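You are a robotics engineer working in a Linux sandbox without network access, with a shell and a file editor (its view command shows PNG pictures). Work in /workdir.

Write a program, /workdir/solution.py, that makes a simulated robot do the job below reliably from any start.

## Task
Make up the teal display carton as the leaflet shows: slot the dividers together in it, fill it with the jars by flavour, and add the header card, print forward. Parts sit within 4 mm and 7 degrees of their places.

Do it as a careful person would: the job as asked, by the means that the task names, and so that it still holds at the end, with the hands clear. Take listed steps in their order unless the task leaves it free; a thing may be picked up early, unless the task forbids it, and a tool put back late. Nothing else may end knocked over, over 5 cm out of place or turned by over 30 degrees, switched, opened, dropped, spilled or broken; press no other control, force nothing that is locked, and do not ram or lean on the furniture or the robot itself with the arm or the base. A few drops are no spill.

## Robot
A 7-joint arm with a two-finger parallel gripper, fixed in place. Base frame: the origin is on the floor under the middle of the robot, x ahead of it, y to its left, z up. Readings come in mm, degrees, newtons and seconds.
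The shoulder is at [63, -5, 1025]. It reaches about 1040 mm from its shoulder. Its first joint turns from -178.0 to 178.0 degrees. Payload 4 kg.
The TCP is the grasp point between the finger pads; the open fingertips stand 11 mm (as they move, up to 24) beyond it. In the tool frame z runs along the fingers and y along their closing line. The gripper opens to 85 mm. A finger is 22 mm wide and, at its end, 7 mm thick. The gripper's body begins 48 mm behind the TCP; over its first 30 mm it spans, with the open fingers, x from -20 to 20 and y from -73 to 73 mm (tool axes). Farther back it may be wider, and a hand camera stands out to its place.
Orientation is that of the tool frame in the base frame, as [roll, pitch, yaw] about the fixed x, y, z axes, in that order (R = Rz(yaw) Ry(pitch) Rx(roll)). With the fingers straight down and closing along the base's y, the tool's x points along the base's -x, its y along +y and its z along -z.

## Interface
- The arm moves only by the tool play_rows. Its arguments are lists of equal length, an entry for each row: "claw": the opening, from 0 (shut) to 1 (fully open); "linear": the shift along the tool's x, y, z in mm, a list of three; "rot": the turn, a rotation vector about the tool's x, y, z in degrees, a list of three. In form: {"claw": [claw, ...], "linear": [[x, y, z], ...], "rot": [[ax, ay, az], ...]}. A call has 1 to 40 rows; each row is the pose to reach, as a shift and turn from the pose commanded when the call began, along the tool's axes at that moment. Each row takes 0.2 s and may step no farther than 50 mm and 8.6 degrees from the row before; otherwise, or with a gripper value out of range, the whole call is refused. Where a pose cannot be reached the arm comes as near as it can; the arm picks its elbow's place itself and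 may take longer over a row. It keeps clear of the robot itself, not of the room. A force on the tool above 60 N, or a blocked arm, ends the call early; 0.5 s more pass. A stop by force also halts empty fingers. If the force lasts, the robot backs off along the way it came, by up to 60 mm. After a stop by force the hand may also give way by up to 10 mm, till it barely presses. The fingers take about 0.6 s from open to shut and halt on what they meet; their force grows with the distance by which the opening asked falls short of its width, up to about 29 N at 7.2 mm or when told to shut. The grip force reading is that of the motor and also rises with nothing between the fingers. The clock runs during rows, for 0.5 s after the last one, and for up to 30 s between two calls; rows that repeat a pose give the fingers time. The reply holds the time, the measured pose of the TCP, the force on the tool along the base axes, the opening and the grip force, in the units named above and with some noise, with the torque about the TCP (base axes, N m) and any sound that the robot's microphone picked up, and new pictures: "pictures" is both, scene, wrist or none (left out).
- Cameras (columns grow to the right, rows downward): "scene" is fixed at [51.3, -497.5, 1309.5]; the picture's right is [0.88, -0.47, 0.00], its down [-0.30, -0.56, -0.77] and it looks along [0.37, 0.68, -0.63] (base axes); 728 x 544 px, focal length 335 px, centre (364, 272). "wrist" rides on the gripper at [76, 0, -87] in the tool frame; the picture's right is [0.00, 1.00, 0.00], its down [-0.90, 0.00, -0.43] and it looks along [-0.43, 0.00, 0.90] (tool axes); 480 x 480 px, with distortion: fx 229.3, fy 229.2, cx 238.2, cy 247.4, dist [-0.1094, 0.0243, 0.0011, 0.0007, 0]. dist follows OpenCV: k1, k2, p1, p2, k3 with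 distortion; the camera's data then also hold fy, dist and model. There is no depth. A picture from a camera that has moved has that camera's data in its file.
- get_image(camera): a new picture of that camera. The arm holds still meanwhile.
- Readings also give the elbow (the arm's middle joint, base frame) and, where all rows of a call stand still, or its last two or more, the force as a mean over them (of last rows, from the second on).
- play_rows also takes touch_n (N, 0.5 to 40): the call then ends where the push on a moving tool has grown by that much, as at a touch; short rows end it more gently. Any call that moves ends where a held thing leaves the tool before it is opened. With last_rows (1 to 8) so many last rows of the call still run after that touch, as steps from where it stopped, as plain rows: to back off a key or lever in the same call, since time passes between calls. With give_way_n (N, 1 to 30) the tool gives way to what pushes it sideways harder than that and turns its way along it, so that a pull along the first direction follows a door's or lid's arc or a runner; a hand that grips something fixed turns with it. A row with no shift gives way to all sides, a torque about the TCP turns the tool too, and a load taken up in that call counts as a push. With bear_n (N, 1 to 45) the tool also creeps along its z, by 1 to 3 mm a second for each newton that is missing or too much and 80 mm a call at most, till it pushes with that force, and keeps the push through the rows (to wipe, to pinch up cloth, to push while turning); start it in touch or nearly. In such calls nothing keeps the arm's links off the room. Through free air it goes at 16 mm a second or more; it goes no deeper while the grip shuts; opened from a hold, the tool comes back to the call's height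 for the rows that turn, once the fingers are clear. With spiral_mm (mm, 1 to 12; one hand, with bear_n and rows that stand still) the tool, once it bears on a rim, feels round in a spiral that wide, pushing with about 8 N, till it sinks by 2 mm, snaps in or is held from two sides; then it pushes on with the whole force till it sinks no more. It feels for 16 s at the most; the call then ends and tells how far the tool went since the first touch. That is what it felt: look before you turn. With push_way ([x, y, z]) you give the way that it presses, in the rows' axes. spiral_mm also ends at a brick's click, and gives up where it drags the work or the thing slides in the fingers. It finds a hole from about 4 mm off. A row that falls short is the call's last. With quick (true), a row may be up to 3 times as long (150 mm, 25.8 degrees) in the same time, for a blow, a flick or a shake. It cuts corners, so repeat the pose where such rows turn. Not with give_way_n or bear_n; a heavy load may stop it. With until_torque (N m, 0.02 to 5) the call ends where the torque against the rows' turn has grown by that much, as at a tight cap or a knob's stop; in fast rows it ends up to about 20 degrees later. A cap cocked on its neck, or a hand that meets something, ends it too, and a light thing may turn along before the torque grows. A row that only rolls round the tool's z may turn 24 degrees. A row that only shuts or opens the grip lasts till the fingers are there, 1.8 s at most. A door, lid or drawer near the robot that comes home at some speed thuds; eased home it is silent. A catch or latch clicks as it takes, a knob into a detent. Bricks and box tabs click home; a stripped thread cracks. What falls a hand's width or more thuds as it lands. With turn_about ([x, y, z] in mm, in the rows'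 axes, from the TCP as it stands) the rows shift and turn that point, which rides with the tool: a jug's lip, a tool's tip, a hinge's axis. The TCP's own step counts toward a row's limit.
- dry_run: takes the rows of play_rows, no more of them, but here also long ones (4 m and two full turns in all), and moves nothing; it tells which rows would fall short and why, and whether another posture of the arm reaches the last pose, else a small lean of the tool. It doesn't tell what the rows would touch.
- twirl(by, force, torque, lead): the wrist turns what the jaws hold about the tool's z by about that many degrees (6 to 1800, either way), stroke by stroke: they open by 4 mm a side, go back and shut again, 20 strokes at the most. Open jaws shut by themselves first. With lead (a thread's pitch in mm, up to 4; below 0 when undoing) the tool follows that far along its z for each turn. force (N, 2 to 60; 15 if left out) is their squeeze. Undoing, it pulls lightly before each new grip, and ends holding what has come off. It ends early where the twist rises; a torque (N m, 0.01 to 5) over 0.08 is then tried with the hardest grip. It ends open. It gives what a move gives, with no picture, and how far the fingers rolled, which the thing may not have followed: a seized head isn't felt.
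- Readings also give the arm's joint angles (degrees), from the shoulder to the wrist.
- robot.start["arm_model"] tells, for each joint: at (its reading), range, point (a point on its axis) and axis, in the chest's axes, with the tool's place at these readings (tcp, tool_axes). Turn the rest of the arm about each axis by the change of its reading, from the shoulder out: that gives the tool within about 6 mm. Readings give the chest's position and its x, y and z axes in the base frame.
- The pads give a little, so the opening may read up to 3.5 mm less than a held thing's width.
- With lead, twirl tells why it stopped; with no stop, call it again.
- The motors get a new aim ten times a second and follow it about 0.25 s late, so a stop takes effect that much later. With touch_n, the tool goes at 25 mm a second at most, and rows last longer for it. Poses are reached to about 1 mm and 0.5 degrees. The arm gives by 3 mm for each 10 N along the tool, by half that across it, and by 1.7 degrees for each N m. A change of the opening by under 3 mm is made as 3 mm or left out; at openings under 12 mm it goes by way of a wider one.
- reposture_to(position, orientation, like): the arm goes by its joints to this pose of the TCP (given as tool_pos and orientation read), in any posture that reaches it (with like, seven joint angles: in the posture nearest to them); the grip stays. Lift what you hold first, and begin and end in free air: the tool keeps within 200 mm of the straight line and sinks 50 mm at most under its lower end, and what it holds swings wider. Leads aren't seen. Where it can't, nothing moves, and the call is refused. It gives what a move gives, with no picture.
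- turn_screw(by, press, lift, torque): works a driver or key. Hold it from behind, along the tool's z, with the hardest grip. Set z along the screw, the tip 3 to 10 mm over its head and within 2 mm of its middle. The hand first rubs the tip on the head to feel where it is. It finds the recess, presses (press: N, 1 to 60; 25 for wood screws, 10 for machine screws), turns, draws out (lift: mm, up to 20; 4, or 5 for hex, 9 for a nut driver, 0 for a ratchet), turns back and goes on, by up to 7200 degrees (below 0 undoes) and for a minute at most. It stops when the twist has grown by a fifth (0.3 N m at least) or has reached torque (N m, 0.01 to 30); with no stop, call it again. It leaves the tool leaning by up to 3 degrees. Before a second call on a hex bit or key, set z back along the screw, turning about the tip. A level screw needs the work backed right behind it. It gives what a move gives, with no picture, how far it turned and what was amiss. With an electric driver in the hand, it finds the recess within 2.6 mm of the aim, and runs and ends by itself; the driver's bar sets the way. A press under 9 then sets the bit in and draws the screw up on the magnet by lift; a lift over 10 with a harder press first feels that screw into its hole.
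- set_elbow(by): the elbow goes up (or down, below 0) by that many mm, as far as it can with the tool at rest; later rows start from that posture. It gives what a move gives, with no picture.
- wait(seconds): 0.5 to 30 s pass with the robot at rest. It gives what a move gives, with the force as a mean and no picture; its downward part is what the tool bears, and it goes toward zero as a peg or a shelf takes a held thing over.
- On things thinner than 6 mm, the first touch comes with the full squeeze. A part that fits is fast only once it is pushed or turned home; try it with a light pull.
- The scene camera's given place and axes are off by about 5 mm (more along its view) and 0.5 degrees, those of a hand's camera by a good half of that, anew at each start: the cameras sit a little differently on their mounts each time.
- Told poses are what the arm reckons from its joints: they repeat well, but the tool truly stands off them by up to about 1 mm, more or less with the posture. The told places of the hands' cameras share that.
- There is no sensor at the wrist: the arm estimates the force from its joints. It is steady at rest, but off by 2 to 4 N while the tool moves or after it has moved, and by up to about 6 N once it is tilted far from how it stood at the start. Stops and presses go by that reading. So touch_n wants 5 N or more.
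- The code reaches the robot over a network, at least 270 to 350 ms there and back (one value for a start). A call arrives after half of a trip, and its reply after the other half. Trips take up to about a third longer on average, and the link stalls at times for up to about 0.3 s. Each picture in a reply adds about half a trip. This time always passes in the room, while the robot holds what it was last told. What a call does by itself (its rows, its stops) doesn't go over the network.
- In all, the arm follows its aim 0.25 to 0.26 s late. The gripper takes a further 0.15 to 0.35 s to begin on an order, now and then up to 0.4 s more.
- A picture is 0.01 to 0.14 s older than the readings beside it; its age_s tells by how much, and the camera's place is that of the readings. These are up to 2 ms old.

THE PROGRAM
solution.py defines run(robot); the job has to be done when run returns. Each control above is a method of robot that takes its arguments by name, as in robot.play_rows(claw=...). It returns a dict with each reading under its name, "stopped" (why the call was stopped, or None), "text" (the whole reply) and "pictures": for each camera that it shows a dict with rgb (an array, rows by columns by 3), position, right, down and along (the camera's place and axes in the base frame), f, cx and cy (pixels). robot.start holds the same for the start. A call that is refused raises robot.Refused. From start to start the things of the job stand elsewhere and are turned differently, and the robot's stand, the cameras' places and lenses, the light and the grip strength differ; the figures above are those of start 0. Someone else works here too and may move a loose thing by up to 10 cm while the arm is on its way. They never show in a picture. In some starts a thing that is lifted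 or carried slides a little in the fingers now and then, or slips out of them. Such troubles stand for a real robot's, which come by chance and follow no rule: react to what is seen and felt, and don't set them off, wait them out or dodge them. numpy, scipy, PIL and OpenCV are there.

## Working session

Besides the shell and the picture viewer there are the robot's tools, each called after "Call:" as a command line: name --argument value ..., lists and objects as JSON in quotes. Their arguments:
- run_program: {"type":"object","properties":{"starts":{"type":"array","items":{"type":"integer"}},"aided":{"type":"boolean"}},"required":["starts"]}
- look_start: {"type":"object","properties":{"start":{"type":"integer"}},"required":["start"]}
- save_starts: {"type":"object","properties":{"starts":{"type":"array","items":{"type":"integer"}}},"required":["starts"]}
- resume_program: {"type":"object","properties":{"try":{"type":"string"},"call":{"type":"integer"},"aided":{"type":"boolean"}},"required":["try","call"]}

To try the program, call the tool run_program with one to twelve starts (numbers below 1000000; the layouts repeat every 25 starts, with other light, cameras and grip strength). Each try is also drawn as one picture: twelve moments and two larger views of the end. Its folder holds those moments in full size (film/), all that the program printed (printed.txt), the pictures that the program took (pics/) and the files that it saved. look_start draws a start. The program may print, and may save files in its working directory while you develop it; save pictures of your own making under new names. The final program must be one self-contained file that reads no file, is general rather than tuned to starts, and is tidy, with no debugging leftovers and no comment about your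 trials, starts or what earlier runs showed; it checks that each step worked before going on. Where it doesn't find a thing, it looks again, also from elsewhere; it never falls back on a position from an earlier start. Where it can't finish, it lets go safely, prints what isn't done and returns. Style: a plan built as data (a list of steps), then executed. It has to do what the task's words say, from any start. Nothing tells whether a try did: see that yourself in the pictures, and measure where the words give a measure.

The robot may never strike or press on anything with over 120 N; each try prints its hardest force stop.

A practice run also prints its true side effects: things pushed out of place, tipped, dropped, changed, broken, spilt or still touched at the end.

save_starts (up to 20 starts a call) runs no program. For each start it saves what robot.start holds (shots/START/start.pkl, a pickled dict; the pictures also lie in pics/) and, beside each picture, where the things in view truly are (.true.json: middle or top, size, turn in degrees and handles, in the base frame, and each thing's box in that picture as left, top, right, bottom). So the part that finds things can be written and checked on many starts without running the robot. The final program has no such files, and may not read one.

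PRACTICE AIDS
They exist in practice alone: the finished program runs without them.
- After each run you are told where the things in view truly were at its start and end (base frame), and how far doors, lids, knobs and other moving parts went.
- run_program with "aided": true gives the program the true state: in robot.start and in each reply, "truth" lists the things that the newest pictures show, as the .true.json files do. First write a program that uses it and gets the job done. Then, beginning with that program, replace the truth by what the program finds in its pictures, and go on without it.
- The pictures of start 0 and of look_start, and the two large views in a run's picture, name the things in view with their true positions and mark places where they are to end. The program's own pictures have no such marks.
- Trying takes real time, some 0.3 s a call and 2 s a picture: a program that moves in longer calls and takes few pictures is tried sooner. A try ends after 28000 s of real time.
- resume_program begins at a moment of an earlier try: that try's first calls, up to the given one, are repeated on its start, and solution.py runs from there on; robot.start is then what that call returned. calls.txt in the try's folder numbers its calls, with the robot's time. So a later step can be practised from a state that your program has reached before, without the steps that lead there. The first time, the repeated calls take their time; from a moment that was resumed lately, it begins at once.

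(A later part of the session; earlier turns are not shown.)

```bash
cd /workdir && ls && wc -l src/* && cat src/a_geometry.py src/b_things.py
```

```text
build.py
dev
pics
runs
shots
solution.py
src
src_v1
src_v2
start0
  119 src/a_geometry.py
  139 src/b_things.py
  518 src/c_vision.py
  177 src/d_arm.py
  173 src/e_planning.py
  232 src/f_looking.py
  392 src/g_packing.py
   59 src/z_debug.py
 1809 total
"""Makes up the drink mix display: dividers, jars by flavour, header card.

Lengths are in mm and angles in degrees.  A pose is a 4 x 4 matrix.  The frame of
a thing has its origin in the middle of its foot, x to its right, y to its back.
"""
import itertools
from dataclasses import dataclass, field, replace

import cv2
import numpy as np
from scipy.ndimage import gaussian_filter1d, maximum_filter
from scipy.optimize import least_squares
from scipy.spatial.transform import Rotation


# ----------------------------------------------------------------- geometry

X, Y, Z = np.eye(3)


def wrap(angle):
    return (angle + 180.0) % 360.0 - 180.0


def unit(v):
    return v / np.maximum(np.linalg.norm(v, axis=-1, keepdims=True), 1e-9)


def heading(angle):
    a = np.radians(angle)
    return np.stack([np.cos(a), np.sin(a), np.zeros_like(a)], -1)


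def bearing(v):
    return float(np.degrees(np.arctan2(v[1], v[0])))


def pose(place=(0, 0, 0), yaw=0.0, tilt=0.0, lean=0.0):
    """A frame turned about z, then leant about its x, then with its x tilted up."""
    (ca, ct, cl), (sa, st, sl) = (f(np.radians([yaw, tilt, lean])) for f in (np.cos, np.sin))
    frame = np.eye(4)
    frame[:3, :3] = (np.array([[ca, -sa, 0], [sa, ca, 0], [0, 0, 1]])
                     @ np.array([[1, 0, 0], [0, cl, -sl], [0, sl, cl]])
                     @ np.array([[ct, 0, -st], [0, 1, 0], [st, 0, ct]]))
    frame[:3, 3] = place
    return frame


def angles(frame):
    """The yaw, tilt and lean of a frame."""
    yaw, lean, dip = Rotation.from_matrix(frame[:3, :3]).as_euler("ZXY", degrees=True)
    return np.array([yaw, -dip, lean])


def origin(frame):
    return frame[:3, 3]


def yaw_of(frame):
    return bearing(frame[:3, 0])


def inverse(frame):
    return np.linalg.inv(frame)


def apply(frame, points):
    return np.asarray(points, float) @ frame[:3, :3].T + origin(frame)


def raised(frame, height):
    return pose(Z * height) @ frame


def turn_of(frame):
    return Rotation.from_matrix(frame[:3, :3]).as_rotvec(degrees=True)


def twist(shift, turn):
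    frame = pose(shift)
    frame[:3, :3] = Rotation.from_rotvec(turn, degrees=True).as_matrix()
    return frame


def gap(a, b):
    """The distance and the angle between two poses."""
    step = inverse(a) @ b
    return np.linalg.norm(origin(step)), np.linalg.norm(turn_of(step))


@dataclass(eq=False)
class Solid:
    """A box standing on its frame's origin, with its upright edges rounded."""
    frame: np.ndarray
    size: tuple
    rounding: float = 0.0

    def distance(self, points):
        half = np.array(self.size) / 2
        local = np.abs((points - origin(self.frame)) @ self.frame[:3, :3] - Z * half[2]) - half
        x, y, z = local[..., 0] + self.rounding, local[..., 1] + self.rounding, local[..., 2]
        side = np.hypot(np.maximum(x, 0), np.maximum(y, 0)) + np.minimum(np.maximum(x, y), 0) - self.rounding
        return np.hypot(np.maximum(side, 0), np.maximum(z, 0)) + np.minimum(np.maximum(side, z), 0)


def room_at(points, solids):
    """The distance from each point to the nearest solid."""
    return np.min([solid.distance(points) for solid in solids], 0)


def clearance(points, solids, ample=30.0):
    """The least distance between points and solids, as far as it is less than ample."""
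    least = ample
    for solid in solids:
        low = points[points[:, 2] < origin(solid.frame)[2] + solid.size[2] + ample]
        least = solid.distance(low).min(initial=least)
    return least


# --------------------------------------------------------- things and plan

TABLE = 740.0                   # nominal height of the table top
CARTON = (186.0, 184.0, 54.0)
CARTON_FLOOR = 4.0
CELL = 57.0                     # pitch of the cells
GRID_Y = -4.0                   # middle of the cells in the carton
INSIDE = 84.0                   # half the width of the carton's inside
HEADER_Y = 86.0                 # the slot in the back wall
SLOT = 4.0                      # width of grooves and slots
BLOCK = (100.0, 200.0, 22.0)    # the slotted block that holds the cards
BLOCK_PITCH, BLOCK_FLOOR = 41.0, 6.0
JAR = (50.0, 50.0, 84.0)
LID_RADIUS = 24.0
CARDS = {"brown": (178.0, 3.0, 50.0), "white": (166.0, 3.0, 50.0), "header": (160.0, 3.0, 150.0)}
KIT = ("brown", "brown", "white", "white", "header")    # in the block, front to back
LID_HUES = {"orange": 38.0, "lemon": 57.0, "guava": 123.0}


def block_slot(index):
    return pose((0, (index - 2) * BLOCK_PITCH, BLOCK_FLOOR))


def leaning(seat, lean):
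    """A card's frame in the block, leant about the middle of its slot."""
    middle = Z * (BLOCK[2] - BLOCK_FLOOR) / 2
    return seat @ pose(middle, lean=lean) @ pose(-middle)


def upright(seat):
    return leaning(seat, -angles(seat)[2])


@dataclass(eq=False)
class Part:
    """A card or a jar, with its frame in whatever holds it: the block, the carton, the hand or the table."""
    kind: str
    seat: np.ndarray

    @property
    def size(self):
        return CARDS.get(self.kind, JAR)

    @property
    def name(self):
        return f"{self.kind} {'card' if self.kind in CARDS else 'jar'}"

    @property
    def middle(self):
        return apply(self.seat, Z * self.size[2] / 2)

    def solid(self, holder=np.eye(4)):
        return Solid(holder @ self.seat, self.size, 0.0 if self.kind in CARDS else JAR[0] / 2)


@dataclass
class Step:
    """A line of the plan: what it says, the Packer's method that does it and the part as it ends in the carton."""
    text: str
    action: str
    part: Part = None


def packed(kind, x, y, yaw=0.0):
    return Part(kind, pose((x, y, CARTON_FLOOR), yaw))


ROWS = {"back": GRID_Y + CELL, "middle": GRID_Y, "front": GRID_Y - CELL}
COLUMNS = {"orange": -CELL, "lemon": 0.0, "guava": CELL}
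SPARE_SLOTS = [block_slot(0), block_slot(1)]
HEADER = packed("header", 0, HEADER_Y)

PLAN = [
    Step("find the carton", "measure_carton"),
    Step("find the cards and the jars", "survey"),
    Step("slot in the back brown divider", "add_card", packed("brown", 0, GRID_Y + CELL / 2)),
    Step("slot in the front brown divider", "add_card", packed("brown", 0, GRID_Y - CELL / 2)),
    Step("bring the header within reach", "draw_block"),
    Step("slot in the left white divider", "add_card", packed("white", -CELL / 2, GRID_Y, 90)),
    Step("set the header aside to make room for the hand", "set_header_aside"),
    Step("slot in the right white divider", "add_card", packed("white", CELL / 2, GRID_Y, 90)),
    *(Step(f"put the {flavour} jar in the {row} row", "add_jar", packed(flavour, x, y))
      for row, y in ROWS.items() for flavour, x in COLUMNS.items()),
    Step("check the jars", "check_display"),
    Step("bring the header's slot within reach", "draw_carton"),
    Step("add the header card, print forward", "add_card", HEADER),
    Step("put the carton back", "return_carton"),
    Step("check the display", "check_display"),
]


@dataclass
class Bench:
    """Where the things were last seen."""
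    carton: np.ndarray = None
    block: np.ndarray = None
    stock: list = field(default_factory=lambda: [Part(kind, block_slot(k)) for k, kind in enumerate(KIT)])
    jars: list = field(default_factory=list)        # standing on the table
    strays: list = field(default_factory=list)      # jars that have come to rest in any other way
    spots: list = field(default_factory=list)       # where the jars stood at first
    contents: list = field(default_factory=list)

    @property
    def table(self):
        return TABLE if self.carton is None else origin(self.carton)[2]

    def card(self, kind):
        """The foremost card of a kind in the block."""
        return min((card for card in self.stock if card.kind == kind), key=lambda card: origin(card.seat)[1])

    def empty_slots(self):
        return [slot for slot in map(block_slot, range(len(KIT)))
                if all(gap(slot, card.seat)[0] > BLOCK_PITCH / 2 for card in self.stock)]

    def missing(self):
        """The flavours of the jars that are not accounted for."""
        kinds = [part.kind for part in self.contents + self.jars + self.strays]
        return [flavour for flavour in COLUMNS for _ in range(len(ROWS) - kinds.count(flavour))]

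    def on_carton(self, jar):
        return Solid(self.carton, (*CARTON[:2], 300)).distance(jar.middle) < JAR[0] / 3

    def parts(self, without=None):
        groups = ((self.carton, self.contents), (self.block, self.stock), (np.eye(4), self.jars + self.strays))
        return [part.solid(holder) for holder, parts in groups if holder is not None
                for part in parts if part is not without]

    def walls(self):
        wide, deep, tall = CARTON
        side, back, front = wide / 2 - INSIDE, deep / 2 - GRID_Y - INSIDE, deep / 2 + GRID_Y - INSIDE
        return [Solid(self.carton @ pose((x, y, 0)), (*size, tall)) for x, y, size in (
            ((side - wide) / 2, 0, (side, deep)), ((wide - side) / 2, 0, (side, deep)),
            (0, (deep - back) / 2, (wide, back)), (0, (front - deep) / 2, (wide, front)))]

    def solids(self, without=None):
        return (self.parts(without) + ([] if self.carton is None else self.walls())
                + ([] if self.block is None else [Solid(self.block, BLOCK)]))
```

```bash
cd /workdir && cat src/c_vision.py
```

```text
# ------------------------------------------------------------------- vision

class View:
    """A picture with its camera.  The opening is given for the hand's camera only."""

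    def __init__(self, picture, opening=None, correction=np.eye(4)):
        self.rgb = np.asarray(picture["rgb"], np.float32)
        self.focal = np.array([picture["f"], picture.get("fy", picture["f"])])
        self.centre = np.array([picture["cx"], picture["cy"]])
        self.distortion = np.array(picture.get("dist", np.zeros(5)), float)
        self.told = pose(picture["position"])
        axes = np.column_stack([picture["right"], picture["down"], picture["along"]])
        self.told[:3, :3] = Rotation.from_matrix(axes).as_matrix()
        self.frame = self.told @ correction
        self.opening = opening

    @property
    def eye(self):
        return origin(self.frame)

    def project(self, points):
        local = (points - self.eye) @ self.frame[:3, :3]
        x, y = (np.clip(local[..., k] / np.maximum(local[..., 2], 1e-3), -4, 4) for k in (0, 1))
        k1, k2, p1, p2, k3 = self.distortion
        r = x * x + y * y
        gain = 1 + r * (k1 + r * (k2 + r * k3))
        bent = [x * gain + 2 * p1 * x * y + p2 * (r + 2 * x * x), y * gain + 2 * p2 * x * y + p1 * (r + 2 * y * y)]
        return np.stack(bent, -1) * self.focal + self.centre

    def shows(self, pixels):
        """Which pixels are in the picture and clear of the gripper."""
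        rows, columns = self.rgb.shape[:2]
        inside = ((pixels > 5) & (pixels < (columns - 6, rows - 6))).all(-1)
        if self.opening is None:
            return inside
        x, y = np.moveaxis((pixels - self.centre) / self.focal, -1, 0)
        off_finger = np.maximum(np.abs(np.abs(x) - (self.opening / 2 + 4) / 122) - 0.11, 0)
        return inside & (y < np.minimum(0.06 + 1.5 * off_finger, 0.2 + 0.3 * off_finger))

    def colours(self, pixels):
        flat = pixels.reshape(len(pixels), -1, 2).astype(np.float32)
        found = cv2.remap(self.rgb, flat, None, cv2.INTER_LINEAR, borderMode=cv2.BORDER_REPLICATE)
        return found.reshape(pixels.shape[:-1] + (3,))

    def measure(self, points, quality):
        """A quality of the colour seen at each point; NaN where it is out of sight."""
        pixels = self.project(points)
        return np.where(self.shows(pixels), quality(self.colours(pixels)), np.nan)

    def hidden(self, points, solids, margin=0.0):
        rays = points[:, None] + unit(self.eye - points)[:, None] * np.arange(3, 200, 2.5)[:, None]
        covered = np.zeros(len(points), bool)
        for solid in solids:
            covered |= solid.distance(rays).min(1) < margin
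        return covered


def ramp(value, low, high):
    return np.clip((value - low) / (high - low), 0, 1)


def hsv(rgb):
    flat = cv2.cvtColor(np.asarray(rgb, np.float32).reshape(-1, 1, 3) / 255, cv2.COLOR_RGB2HSV)
    return np.moveaxis(flat.reshape(np.shape(rgb)), -1, 0)


def teal(rgb):
    hue, saturation, value = hsv(rgb)
    return ramp(np.abs(hue - 180), 30, 20) * ramp(saturation, 0.2, 0.4) * ramp(value, 0.03, 0.08)


def yellow(rgb):
    hue, saturation, value = hsv(rgb)
    return ramp(np.abs(hue - 64), 20, 13) * ramp(saturation, 0.35, 0.55) * ramp(value, 0.1, 0.2)


def white(rgb):
    _, saturation, value = hsv(rgb)
    return ramp(saturation, 0.3, 0.15) * ramp(value, 0.2, 0.4)


def mean_seen(values, missing=0.0):
    """The mean over the first axis that leaves out NaN."""
    count = np.isfinite(values).sum(0)
    return np.where(count > 0, np.nansum(values, 0) / np.maximum(count, 1), missing)


class Chart:
    """A square grid over the table, on which patterns are searched for."""

    def __init__(self, middle, span, step):
        ticks = np.arange(-span, span + step, step)
        self.step = step
        self.points = np.stack(np.meshgrid(middle[0] + ticks, middle[1] + ticks, [0.0], indexing="ij"), -1)[:, :, 0]

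    def layer(self, views, quality, height, shift=0.0):
        return np.array([view.measure(self.points + Z * height + shift, quality) for view in views], np.float32)

    def shifted(self, layer, offset):
        shift = np.float32([[1, 0, -offset[1] / self.step], [0, 1, -offset[0] / self.step]])
        return cv2.warpAffine(layer, shift, layer.shape[::-1])

    def search(self, probes, yaws):
        """The best score, place and yaw for probes given as (layer, points, weight)."""
        best = (-np.inf, None, None)
        probes = [(np.float32(layer * weight / len(points)), points) for layer, points, weight in probes]
        for yaw in yaws:
            right, back = heading(yaw), heading(yaw + 90)
            score = sum(self.shifted(layer, x * right + y * back) for layer, points in probes for x, y in points)
            if score.max() > best[0]:
                best = (score.max(), self.points[np.unravel_index(score.argmax(), score.shape)], yaw)
        return best


# How red, green and blue change when an edge is crossed in its outward direction.
DARKER, LIGHTER, LESS_RED, LESS_TEAL = (-0.33, -0.33, -0.33), (0.33, 0.33, 0.33), (-1, 0, 0), (0, -0.4, -0.6)
OFF_TEAL, OFF_WHITE, OFF_YELLOW = (0.8, -0.2, -0.2), (0.8, 0.0, -0.8), (0.0, -0.3, 0.8)


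def edge(start, end, outward, change, count):
    """Samples of a straight edge, as rows of point, half stretch, outward direction and change of colour."""
    start, run = np.array(start, float), np.subtract(end, start)
    points = start + (np.arange(count)[:, None] + 0.5) / count * run
    stretch = unit(run) * min(3.0, 0.4 * np.linalg.norm(run) / count)
    return np.hstack([points, np.tile(np.concatenate([stretch, outward, change]), (count, 1))])


def peak(slope, offsets, reach):
    """Where each row of slopes peaks within reach, and how high."""
    rows = np.arange(len(slope))
    top = np.where(np.abs(offsets) <= reach, slope, -np.inf).argmax(1)
    before, at, after = (slope[rows, top + k] for k in (-1, 0, 1))
    shift = np.clip(0.5 * (before - after) / np.minimum(before - 2 * at + after, -1e-6), -1, 1)
    return offsets[top] + shift * (offsets[1] - offsets[0]), np.where((at >= before) & (at >= after), at, 0)


class Trace:
    """The places where a view shows the sampled edges of a thing, within reach pixels of where they should be."""

    def __init__(self, view, frame, edges, reach):
        points = apply(frame, edges[:, :3])
        pixels = view.project(points)
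        along = view.project(points + edges[:, 3:6] @ frame[:3, :3].T) - pixels
        outward = view.project(points + edges[:, 6:9] @ frame[:3, :3].T) - pixels
        normals = unit(along[:, ::-1] * (1, -1))
        normals *= np.sign((normals * outward).sum(1, keepdims=True))
        offsets = np.arange(-reach - 2, reach + 2.1, 0.25)
        grid = (pixels[:, None, None] + offsets[:, None, None] * normals[:, None, None]
                + np.linspace(-1, 1, 5)[:, None] * along[:, None, None])
        profiles = (view.colours(grid).mean(2) * edges[:, None, 9:]).sum(-1)
        found, strength = peak(4 * gaussian_filter1d(profiles, 2.0, order=1), offsets, reach)
        shown = view.shows(pixels)
        good = shown & (strength > 4)
        self.view, self.expected = view, shown.sum()
        self.points, self.normals = edges[good, :3], normals[good]
        self.pixels = (pixels + found[:, None] * normals)[good]

    def misses(self, frame):
        return ((self.view.project(apply(frame, self.points)) - self.pixels) * self.normals).sum(1)


def fit_edges(sights, place, spread, reaches):
    """Fits parameters, which start at zero, so that edges lie where the views show them.

    A sight is a view with edge samples; place(parameters) gives a frame for each.
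    Returns the parameters and, for each sight, how many samples agree and how many should.
    """
    values = np.zeros(len(spread))
    for reach in reaches:
        traces = [Trace(view, frame, edges, reach) for (view, edges), frame in zip(sights, place(values))]

        def misses(trial):
            found = np.concatenate([trace.misses(frame) for trace, frame in zip(traces, place(trial))])
            soft = reach / 5
            return np.concatenate([np.sign(found) * soft * np.sqrt(np.log1p((found / soft) ** 2)), trial / spread])

        values = least_squares(misses, values, x_scale=spread, max_nfev=25).x
    agreed = [(np.abs(trace.misses(frame)) < 0.9).sum() for trace, frame in zip(traces, place(values))]
    return values, np.array(agreed), np.array([trace.expected for trace in traces])


@dataclass(order=True)
class Fit:
    """A frame found in pictures, and the share of the thing's edges that agree with it."""
    share: float
    frame: np.ndarray = field(default=None, compare=False)


def in_sight(view, frame, edges, solids, margin=0.0):
    """The edge samples that no solid hides; the first is kept so that there always is one."""
    keep = ~view.hidden(apply(frame, edges[:, :3]), solids, margin)
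    keep[0] = True
    return edges[keep]


def spot_carton(view):
    """Roughly where a view shows a teal patch of the carton's size within the arm's reach."""
    chart = Chart((0, 0), 1150, 10)
    patch = mean_seen(chart.layer([view], teal, TABLE + CARTON[2] / 2))
    distance = np.linalg.norm(chart.points, axis=-1)
    inside = list(itertools.product((-60, -30, 0, 30, 60), repeat=2))
    around = 190 * heading(np.arange(0, 360, 20))[:, :2]
    score, place, _ = chart.search([(patch * (distance > 200) * (distance < 1000), inside, 1), (patch, around, -1)], [0])
    return place if score > 0.3 else None


def search_carton(view, near, table):
    """The carton's frame, up to quarter turns, from its outline."""
    chart = Chart(near, 270, 3)
    rim, foot = (chart.layer([view], teal, height)[0] for height in (table + CARTON[2], table))

    def square(half):
        return [p for s in (-half, half) for t in np.linspace(-85, 85, 7) for p in ((s, t), (t, s))]

    probes = [(np.nan_to_num(rim - 0.4), square(89), 1), (np.nan_to_num(0.4 - np.fmin(rim, foot)), square(97), 1)]
    score, place, yaw = chart.search(probes, np.arange(0, 90, 2))
    return pose(place + Z * table, yaw) if score > 0.3 else None


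def carton_edges(eye):
    """The edges of the carton's rim, for an eye given in the carton's frame."""
    (wide, deep), top = np.array(CARTON[:2]) / 2, CARTON[2]
    found = []
    for s in (-1, 1):
        found.append(edge((s * wide, 4 - deep, top), (s * wide, deep - 4, top), s * X,
                          OFF_TEAL if s * eye[0] < wide else DARKER, 24))
        found.append(edge((4 - wide, s * deep, top), (wide - 4, s * deep, top), s * Y,
                          OFF_TEAL if s * eye[1] < deep else DARKER, 24))
        slot = HEADER_Y + s * SLOT / 2
        found.append(edge((-76, slot, top), (76, slot, top), -s * Y, DARKER, 12))
        for k in (-1, 0, 1):
            x, y = k * CELL, GRID_Y + k * CELL
            found.append(edge((s * INSIDE, y - 22, top), (s * INSIDE, y + 22, top), -s * X, DARKER, 3))
            found.append(edge((x - 22, GRID_Y + s * INSIDE, top), (x + 22, GRID_Y + s * INSIDE, top), -s * Y, DARKER, 3))
        for row, side in itertools.product((-1, 1), repeat=2):
            y = GRID_Y + (row * CELL + side * SLOT) / 2
            found.append(edge((s * (INSIDE + 1.5), y, top), (s * (INSIDE + 5), y, top), -side * Y, LESS_TEAL, 2))
    return np.vstack(found)


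def carton_sight(view, carton, solids=()):
    return view, in_sight(view, carton, carton_edges(apply(inverse(carton), view.eye)), solids, 3.0)


def fit_carton(view, carton, solids, reaches=(8, 4, 2), rise=0.01):
    """The share of the carton's edges that agree with a view, and its frame refined in that view."""
    def place(v):
        return [carton @ pose(v[:3], v[3])]

    spread = np.array([reaches[0], reaches[0], rise, reaches[0] / 2])
    values, agreed, expected = fit_edges([carton_sight(view, carton, solids)], place, spread, reaches)
    dbg('fit_carton', values, agreed, expected)  #dbg
    return Fit(agreed[0] / max(expected[0], 16), place(values)[0])


def face_carton(views, carton):
    """The quarter turn of a frame that puts the header's slot at the back, and by how much it stands out."""
    scores = []
    for quarter in range(4):
        frame, dips = carton @ pose(yaw=90 * quarter), []
        lines = apply(frame, [[(x, y, CARTON[2]) for y in np.arange(80, 92.1, 0.5)] for x in np.arange(-72, 73, 6)])
        for view in views:
            light = view.measure(lines, lambda rgb: rgb[..., 1] + 5)
            light = light[np.isfinite(light).all(1)]
            walls = np.minimum(light[:, :9].max(1), light[:, 16:22].max(1))
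            dips.extend(1 - light[:, 9:16].min(1) / walls)
        scores.append(np.median(dips) if len(dips) > 5 else 0.0)
    return carton @ pose(yaw=90 * int(np.argmax(scores))), np.diff(np.sort(scores))[-1]


def calibrate(views, carton):
    """How the hand's camera truly sits on its mount, and the carton's frame, from views of the empty carton."""
    def place(v):
        for view in views:
            view.frame = view.told @ twist(v[4:7], v[7:])
        return [carton @ pose(v[:3], v[3])] * len(views)

    sights = [carton_sight(view, carton) for view in views]
    values, agreed, expected = fit_edges(sights, place, np.array([10, 10, 5, 5, 4, 4, 6, 0.5, 0.5, 0.5]), (9, 5, 3, 2))
    return twist(values[4:7], values[7:]), place(values)[0], agreed / np.maximum(expected, 40)


def search_block(views, near, table, stock, yaws):
    """Roughly the frame of the block, from the header's print and the white dividers in it."""
    chart = Chart(near, 520, 5)

    def common(quality, height):
        """Where views agree on a colour; a card that one of them shows edge on is but a thin line."""
        layers = np.nan_to_num([chart.layer(views, quality, table + height, shift) for shift in 2.2 * heading(np.arange(0, 360, 72))])
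        best, second = np.sort(layers.max(0), 0)[:-3:-1]
        return best * (0.3 + 0.7 * second)

    def along(kind, places, back=0.0):
        return [origin(card.seat)[:2] + (x, back) for card in stock if card.kind == kind for x in places]

    face, ends = (-70, -45, -15, 15, 45, 70), (-95, 95)
    print_, band, strips = common(yellow, 108), common(teal, 126), common(white, 52)
    probes = [(print_, along("header", face, -4), 1.5), (print_, along("header", ends), -0.5),
              (band, along("header", face, -5), 1.0), (band, along("header", ends), -0.5),
              (strips, along("white", face), 1.0), (strips, along("white", ends), -0.5),
              (strips, along("brown", face), -0.5)]
    score, place, yaw = chart.search([probe for probe in probes if probe[1]], yaws)
    return pose(place + Z * table, yaw) if score > 0.7 else None


def card_edges(kind, eye):
    """The top and the ends of an upright card, for an eye given in the card's frame."""
    length, thick, top = CARDS[kind]
    front = np.sign(eye[1]) or 1.0
    found = []
    for s in (-1, 1):
        found.append(edge((6 - length / 2, s * thick / 2, top), (length / 2 - 6, s * thick / 2, top), s * Y, DARKER, 14))
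        x, y = s * length / 2, thick / 2 * (front if s * eye[0] < length / 2 else -front)
        if abs(eye[1]) < 0.12 * (eye[2] - top):
            continue
        if kind == "header":
            found.append(edge((x, y, 20), (x, y, 105), s * X, OFF_YELLOW, 8))
            found.append(edge((x, y, 115), (x, y, top - 5), s * X, OFF_TEAL, 4))
        else:
            found.append(edge((x, y, 15), (x, y, top - 5), s * X, OFF_WHITE if kind == "white" else LIGHTER, 5))
    return np.vstack(found)


def fit_card(view, card, solids=()):
    """How well a view shows the top edge of an upright card, and how that edge is shifted sideways and turned."""
    length, thick, top = card.size
    change = DARKER if card.size == CARDS["header"] else LESS_RED
    edges = np.vstack([edge((10 - length / 2, s * thick / 2, top), (length / 2 - 10, s * thick / 2, top),
                            s * Y, change, 50) for s in (-1, 1)])
    (shift, turn), agreed, expected = fit_edges([(view, in_sight(view, card.frame, edges, solids))],
                                                lambda v: [card.frame @ pose(Y * v[0], v[1])], np.array([2.0, 0.5]), (4, 2))
    dbg('fit_card', shift, turn, agreed, expected)  #dbg
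    return Fit(agreed[0] / max(expected[0], 16), pose(Y * shift, turn))


def print_shown(view, header):
    """Whether a view shows the yellow print on the front of the header."""
    points = apply(header, [(x, -1.5, z) for x in range(-70, 71, 10) for z in (92, 98, 104)])
    return mean_seen(view.measure(points, yellow)) > 0.3


def search_lean(view, block, seat):
    """The header's frame in the block, leant so that the white top edge and the teal band under it are met."""
    def score(trial):
        def seen(quality, y, z):
            points = apply(block @ trial, [(x, y, z) for x in range(-70, 71, 5)])
            return mean_seen(view.measure(points, quality))
        return seen(white, 0, top) + seen(teal, -1.5, top - 5) - seen(teal, 4, top)

    top = CARDS["header"][2]
    if not view.shows(view.project(apply(block @ upright(seat), [(0, -16, top), (0, 16, top)]))).all():
        return seat
    return max((leaning(upright(seat), lean) for lean in np.arange(-6, 6.1, 0.25)), key=score)


def fit_block(views, block, cards, solids):
    """The block's frame, the frames of its cards and the share of each card's edges that agree.

    Each card may slide along its slot and lean in it.
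    """
    starts = [search_lean(views[0], block, card.seat) if card.kind == "header" else upright(card.seat) for card in cards]

    def seats(v):
        return [leaning(seat @ pose(X * slide), lean) for seat, (slide, lean) in zip(starts, v[3:].reshape(-1, 2))]

    def base(v):
        return block @ pose((v[0], v[1], 0), v[2])

    bodies = [Solid(block @ seat, card.size) for card, seat in zip(cards, starts)]
    sights = [(view, in_sight(view, body.frame, card_edges(card.kind, apply(inverse(body.frame), view.eye)),
                              [other for other in bodies if other is not body] + list(solids), 1.0))
              for view in views for card, body in zip(cards, bodies)]
    spread = np.array([4, 4, 3] + [v for card in cards for v in ((2.0, 3.0) if card.kind == "header" else (0.7, 0.6))])
    values, agreed, expected = fit_edges(sights, lambda v: [base(v) @ seat for seat in seats(v)] * len(views),
                                         spread, (5, 3, 2))
    agreed, expected = (count.reshape(len(views), -1).sum(0) for count in (agreed, expected))
    return base(values), seats(values), agreed / np.maximum(expected, 8)


def flavour_of(hue):
    flavour = min(LID_HUES, key=lambda name: abs(LID_HUES[name] - hue))
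    return flavour if abs(LID_HUES[flavour] - hue) < 30 else None


def colour_cast(hues):
    """By how much the light shifts the hues of the lids."""
    misses = np.subtract.outer(hues, list(LID_HUES.values()))
    return min(range(-10, 11), key=lambda cast: np.minimum(np.abs(misses - cast).min(1), 8).sum() + abs(cast) / 20)


def search_lids(views, near, span, height):
    """Round, evenly coloured lids at a height, as (score, place, hue, saturation), the clearest first."""
    chart = Chart(near, span, 2)
    spokes = heading(np.arange(0, 360, 11.25))
    disc = cv2.getStructuringElement(cv2.MORPH_ELLIPSE, (19, 19)).astype(np.float32)
    disc /= disc.sum()
    scores, colours = [], []
    for view in views:
        pixels = view.project(chart.points + Z * height)
        flat = cv2.GaussianBlur(view.colours(pixels), (0, 0), 0.7)
        dx, dy = np.gradient(flat, axis=(0, 1))
        steep = np.sqrt((dx * dx + dy * dy).sum(-1))
        ring = 0
        for spoke in spokes[:len(spokes) // 2]:
            across = ((dx * spoke[0] + dy * spoke[1]) ** 2).sum(-1) / (steep ** 2 + 25)
            ring = ring + sum(chart.shifted(np.float32(across), s * spoke * LID_RADIUS) for s in (-1, 1))
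        rough = cv2.filter2D(np.float32(steep ** 2 / (steep ** 2 + 50)), -1, disc)
        whole = cv2.blur(np.float32(view.shows(pixels)), (25, 25)) > 0.85
        scores.append(np.where(whole, ring / len(spokes) - rough, np.nan))
        colours.append(np.where(whole[..., None], cv2.filter2D(flat, -1, disc), np.nan))
    slack = [np.where(np.isfinite(one), maximum_filter(np.nan_to_num(one), 3), np.nan) for one in scores]
    score, colour = mean_seen(np.array(slack)) + 0.05 * mean_seen(np.array(scores)), mean_seen(np.array(colours))
    peaks = np.argwhere((score == maximum_filter(score, 31)) & (score > 0.3))
    lids = [(score[i, j], chart.points[i, j] + Z * height, *hsv(colour[i, j])[:2]) for i, j in peaks if colour[i, j].max() > 50]
    return sorted(lids, key=lambda lid: -lid[0])


def fit_lid(view, middle):
    """The middle of a lid's top refined in one view, and the share of its rim that agrees."""
    def rim(v):
        return view.project(middle + (v[0], v[1], 0) + heading(np.arange(0, 360, 6.0)) * (LID_RADIUS + v[2]))

    values = np.zeros(3)
    for reach in (5, 3, 2):
        pixels = rim(values)
        normals = unit(rim(values + Z) - pixels)
        offsets = np.arange(-reach - 3, reach + 2.1, 0.25)
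        grid = (pixels[:, None, None] + offsets[:, None, None] * normals[:, None, None]
                + np.linspace(-1.5, 1.5, 4)[:, None] * (normals[:, ::-1] * (1, -1))[:, None, None])
        profiles = view.colours(grid).mean(2)
        unlike = np.linalg.norm(profiles - profiles[:, :6].mean(1, keepdims=True), axis=-1)
        found, strength = peak(4 * gaussian_filter1d(70 * np.tanh(unlike / 70), 2.0, order=1), offsets, reach)
        shown = view.shows(pixels)
        good, seen = shown & (strength > 5), pixels + found[:, None] * normals

        def misses(trial):
            return np.concatenate([((rim(trial) - seen) * normals).sum(1)[good], trial / (10, 10, 0.3)])

        values = least_squares(misses, values, loss="soft_l1", f_scale=0.5).x
    return middle + (values[0], values[1], 0), (np.abs(misses(values)[:-3]) < 1.3).sum() / max(shown.sum(), 25)



def shades(rgb, hue):
    """How pale each pixel is, and how strongly it has a hue."""
    seen, saturation, value = hsv(rgb)
    unlike_white = (rgb[..., :2].max(-1) - rgb[..., ::2].min(-1)) / (255 * value + 1)
    tint = saturation * ramp(np.abs(seen - hue), 7 + hue / 6, hue / 7)
    return np.dstack([ramp(unlike_white, 0.5, 0) * ramp(value, 0.12, 0.35), tint * ramp(value, 0.1, 0.25)])


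def jar_edges():
    """Samples of the edges of a jar whose x axis is turned to the eye.

    The rows hold a point (from the jar's middle), the way that it faces, the way across the edge,
    and how the two shades fall that way.
    """
    pale, tint, half = np.array([1.0, 0.0]), np.array([0.0, 1.5]), JAR[2] / 2
    front, rows = heading(np.linspace(-65, 65, 7)), []
    for z, across in ((12.5, -Z), (27, Z), (68, -Z)):
        rows += [(LID_RADIUS * out + Z * (z - half), out, across, fall) for out in front for fall in (tint, -pale)]
    for z, fall in ((6, pale), (20, tint), (34, pale), (47, pale), (60, pale), (73, tint), (79, tint)):
        rows += [(LID_RADIUS * out + Z * (z - half), X, out, fall) for out in (Y, -Y)]
    for end, fall, radius in ((-Z, pale, LID_RADIUS - 1), (Z, tint, LID_RADIUS)):
        rows += [(half * end - radius * out, 2 * end, 0.7 * (end - out), fall) for out in front]
        rows += [(half * end + radius * out, 0.7 * out - end, end, fall) for out in front]
    return map(np.array, zip(*rows))


class JarSearch:
    """Finds a jar in any attitude by its white and coloured bands."""

    def __init__(self, views, hue):
        self.views = views
        self.shades = [shades(cv2.GaussianBlur(view.rgb, (0, 0), 0.7), hue) for view in views]
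        self.points, self.normals, self.across, self.falls = jar_edges()

    def places(self, near, span, table, solids):
        """The free places around which the views show most of both white and the colour."""
        places = np.vstack([Chart(near, span, 8).points.reshape(-1, 3) + Z * (table + z) for z in range(25, 120, 10)])
        mixed = []
        for view, shade in zip(self.views, self.shades):
            pixels = view.project(places)
            column, row = np.int32(pixels.clip(0, np.subtract(shade.shape[1::-1], 1))).T
            borders = cv2.blur(ramp(-(shade - cv2.blur(shade, (9, 9))).prod(-1), 0, 0.02), (35, 35))
            mixed.append(np.where(view.shows(pixels), np.minimum(borders[row, column], 0.2), np.nan))
        score = np.nansum(mixed, 0) / (np.isfinite(mixed).sum(0) + 1)
        return places[np.argsort(-score * (room_at(places, solids) > 15))[:2000]]

    def likeness(self, middles, axes, reach):
        """How clearly the views show the edges of jars, from samples so far to either side of them."""
        total = count = 0
        for view, shade in zip(self.views, self.shades):
            sight = unit(view.eye - middles)
            side = unit(np.cross(axes, sight))
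            bases = np.stack([np.cross(side, axes), side, axes], 1)
            pixels = [view.project(middles[:, None] + (self.points + s * reach * self.across) @ bases) for s in (-1, 1)]
            inner, outer = (cv2.remap(shade, np.float32(one), None, cv2.INTER_LINEAR) for one in pixels)
            facing = np.maximum(np.einsum("nij,nj->ni", bases, sight) @ self.normals.T, 0) * view.shows(pixels[0])
            total += (facing * np.tanh(3 * ((inner - outer) * self.falls).sum(-1))).sum(1)
            count += facing.sum(1)
        return total / (count + 15)

    def best(self, near, span, table, solids):
        """The best match clear of the solids, found by mutation and selection."""
        def score(reach):
            return self.likeness(middles, axes, reach) * (room_at(middles, solids) > 15) * (middles[:, 2] > table + 20)

        random = np.random.default_rng(len(self.views))
        middles, axes = random.choice(self.places(near, span, table, solids), 20000), unit(random.normal(size=(20000, 3)))
        for spread, reach, kept in np.geomspace((7, 7, 400), (0.4, 2.5, 10), 15):
            chosen = np.resize(np.argsort(-score(reach))[:int(kept)], 2000)
            middles = middles[chosen] + random.normal(0, spread, (2000, 3))
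            axes = unit(axes[chosen] + random.normal(0, spread / 30, (2000, 3)))
        share, middle, axis = max(zip(score(2.5), middles, axes), key=lambda found: found[0])
        return Fit(share, pose(middle, bearing(-axis), np.degrees(np.arccos(axis[2]))) @ pose(-Z * JAR[2] / 2))
```

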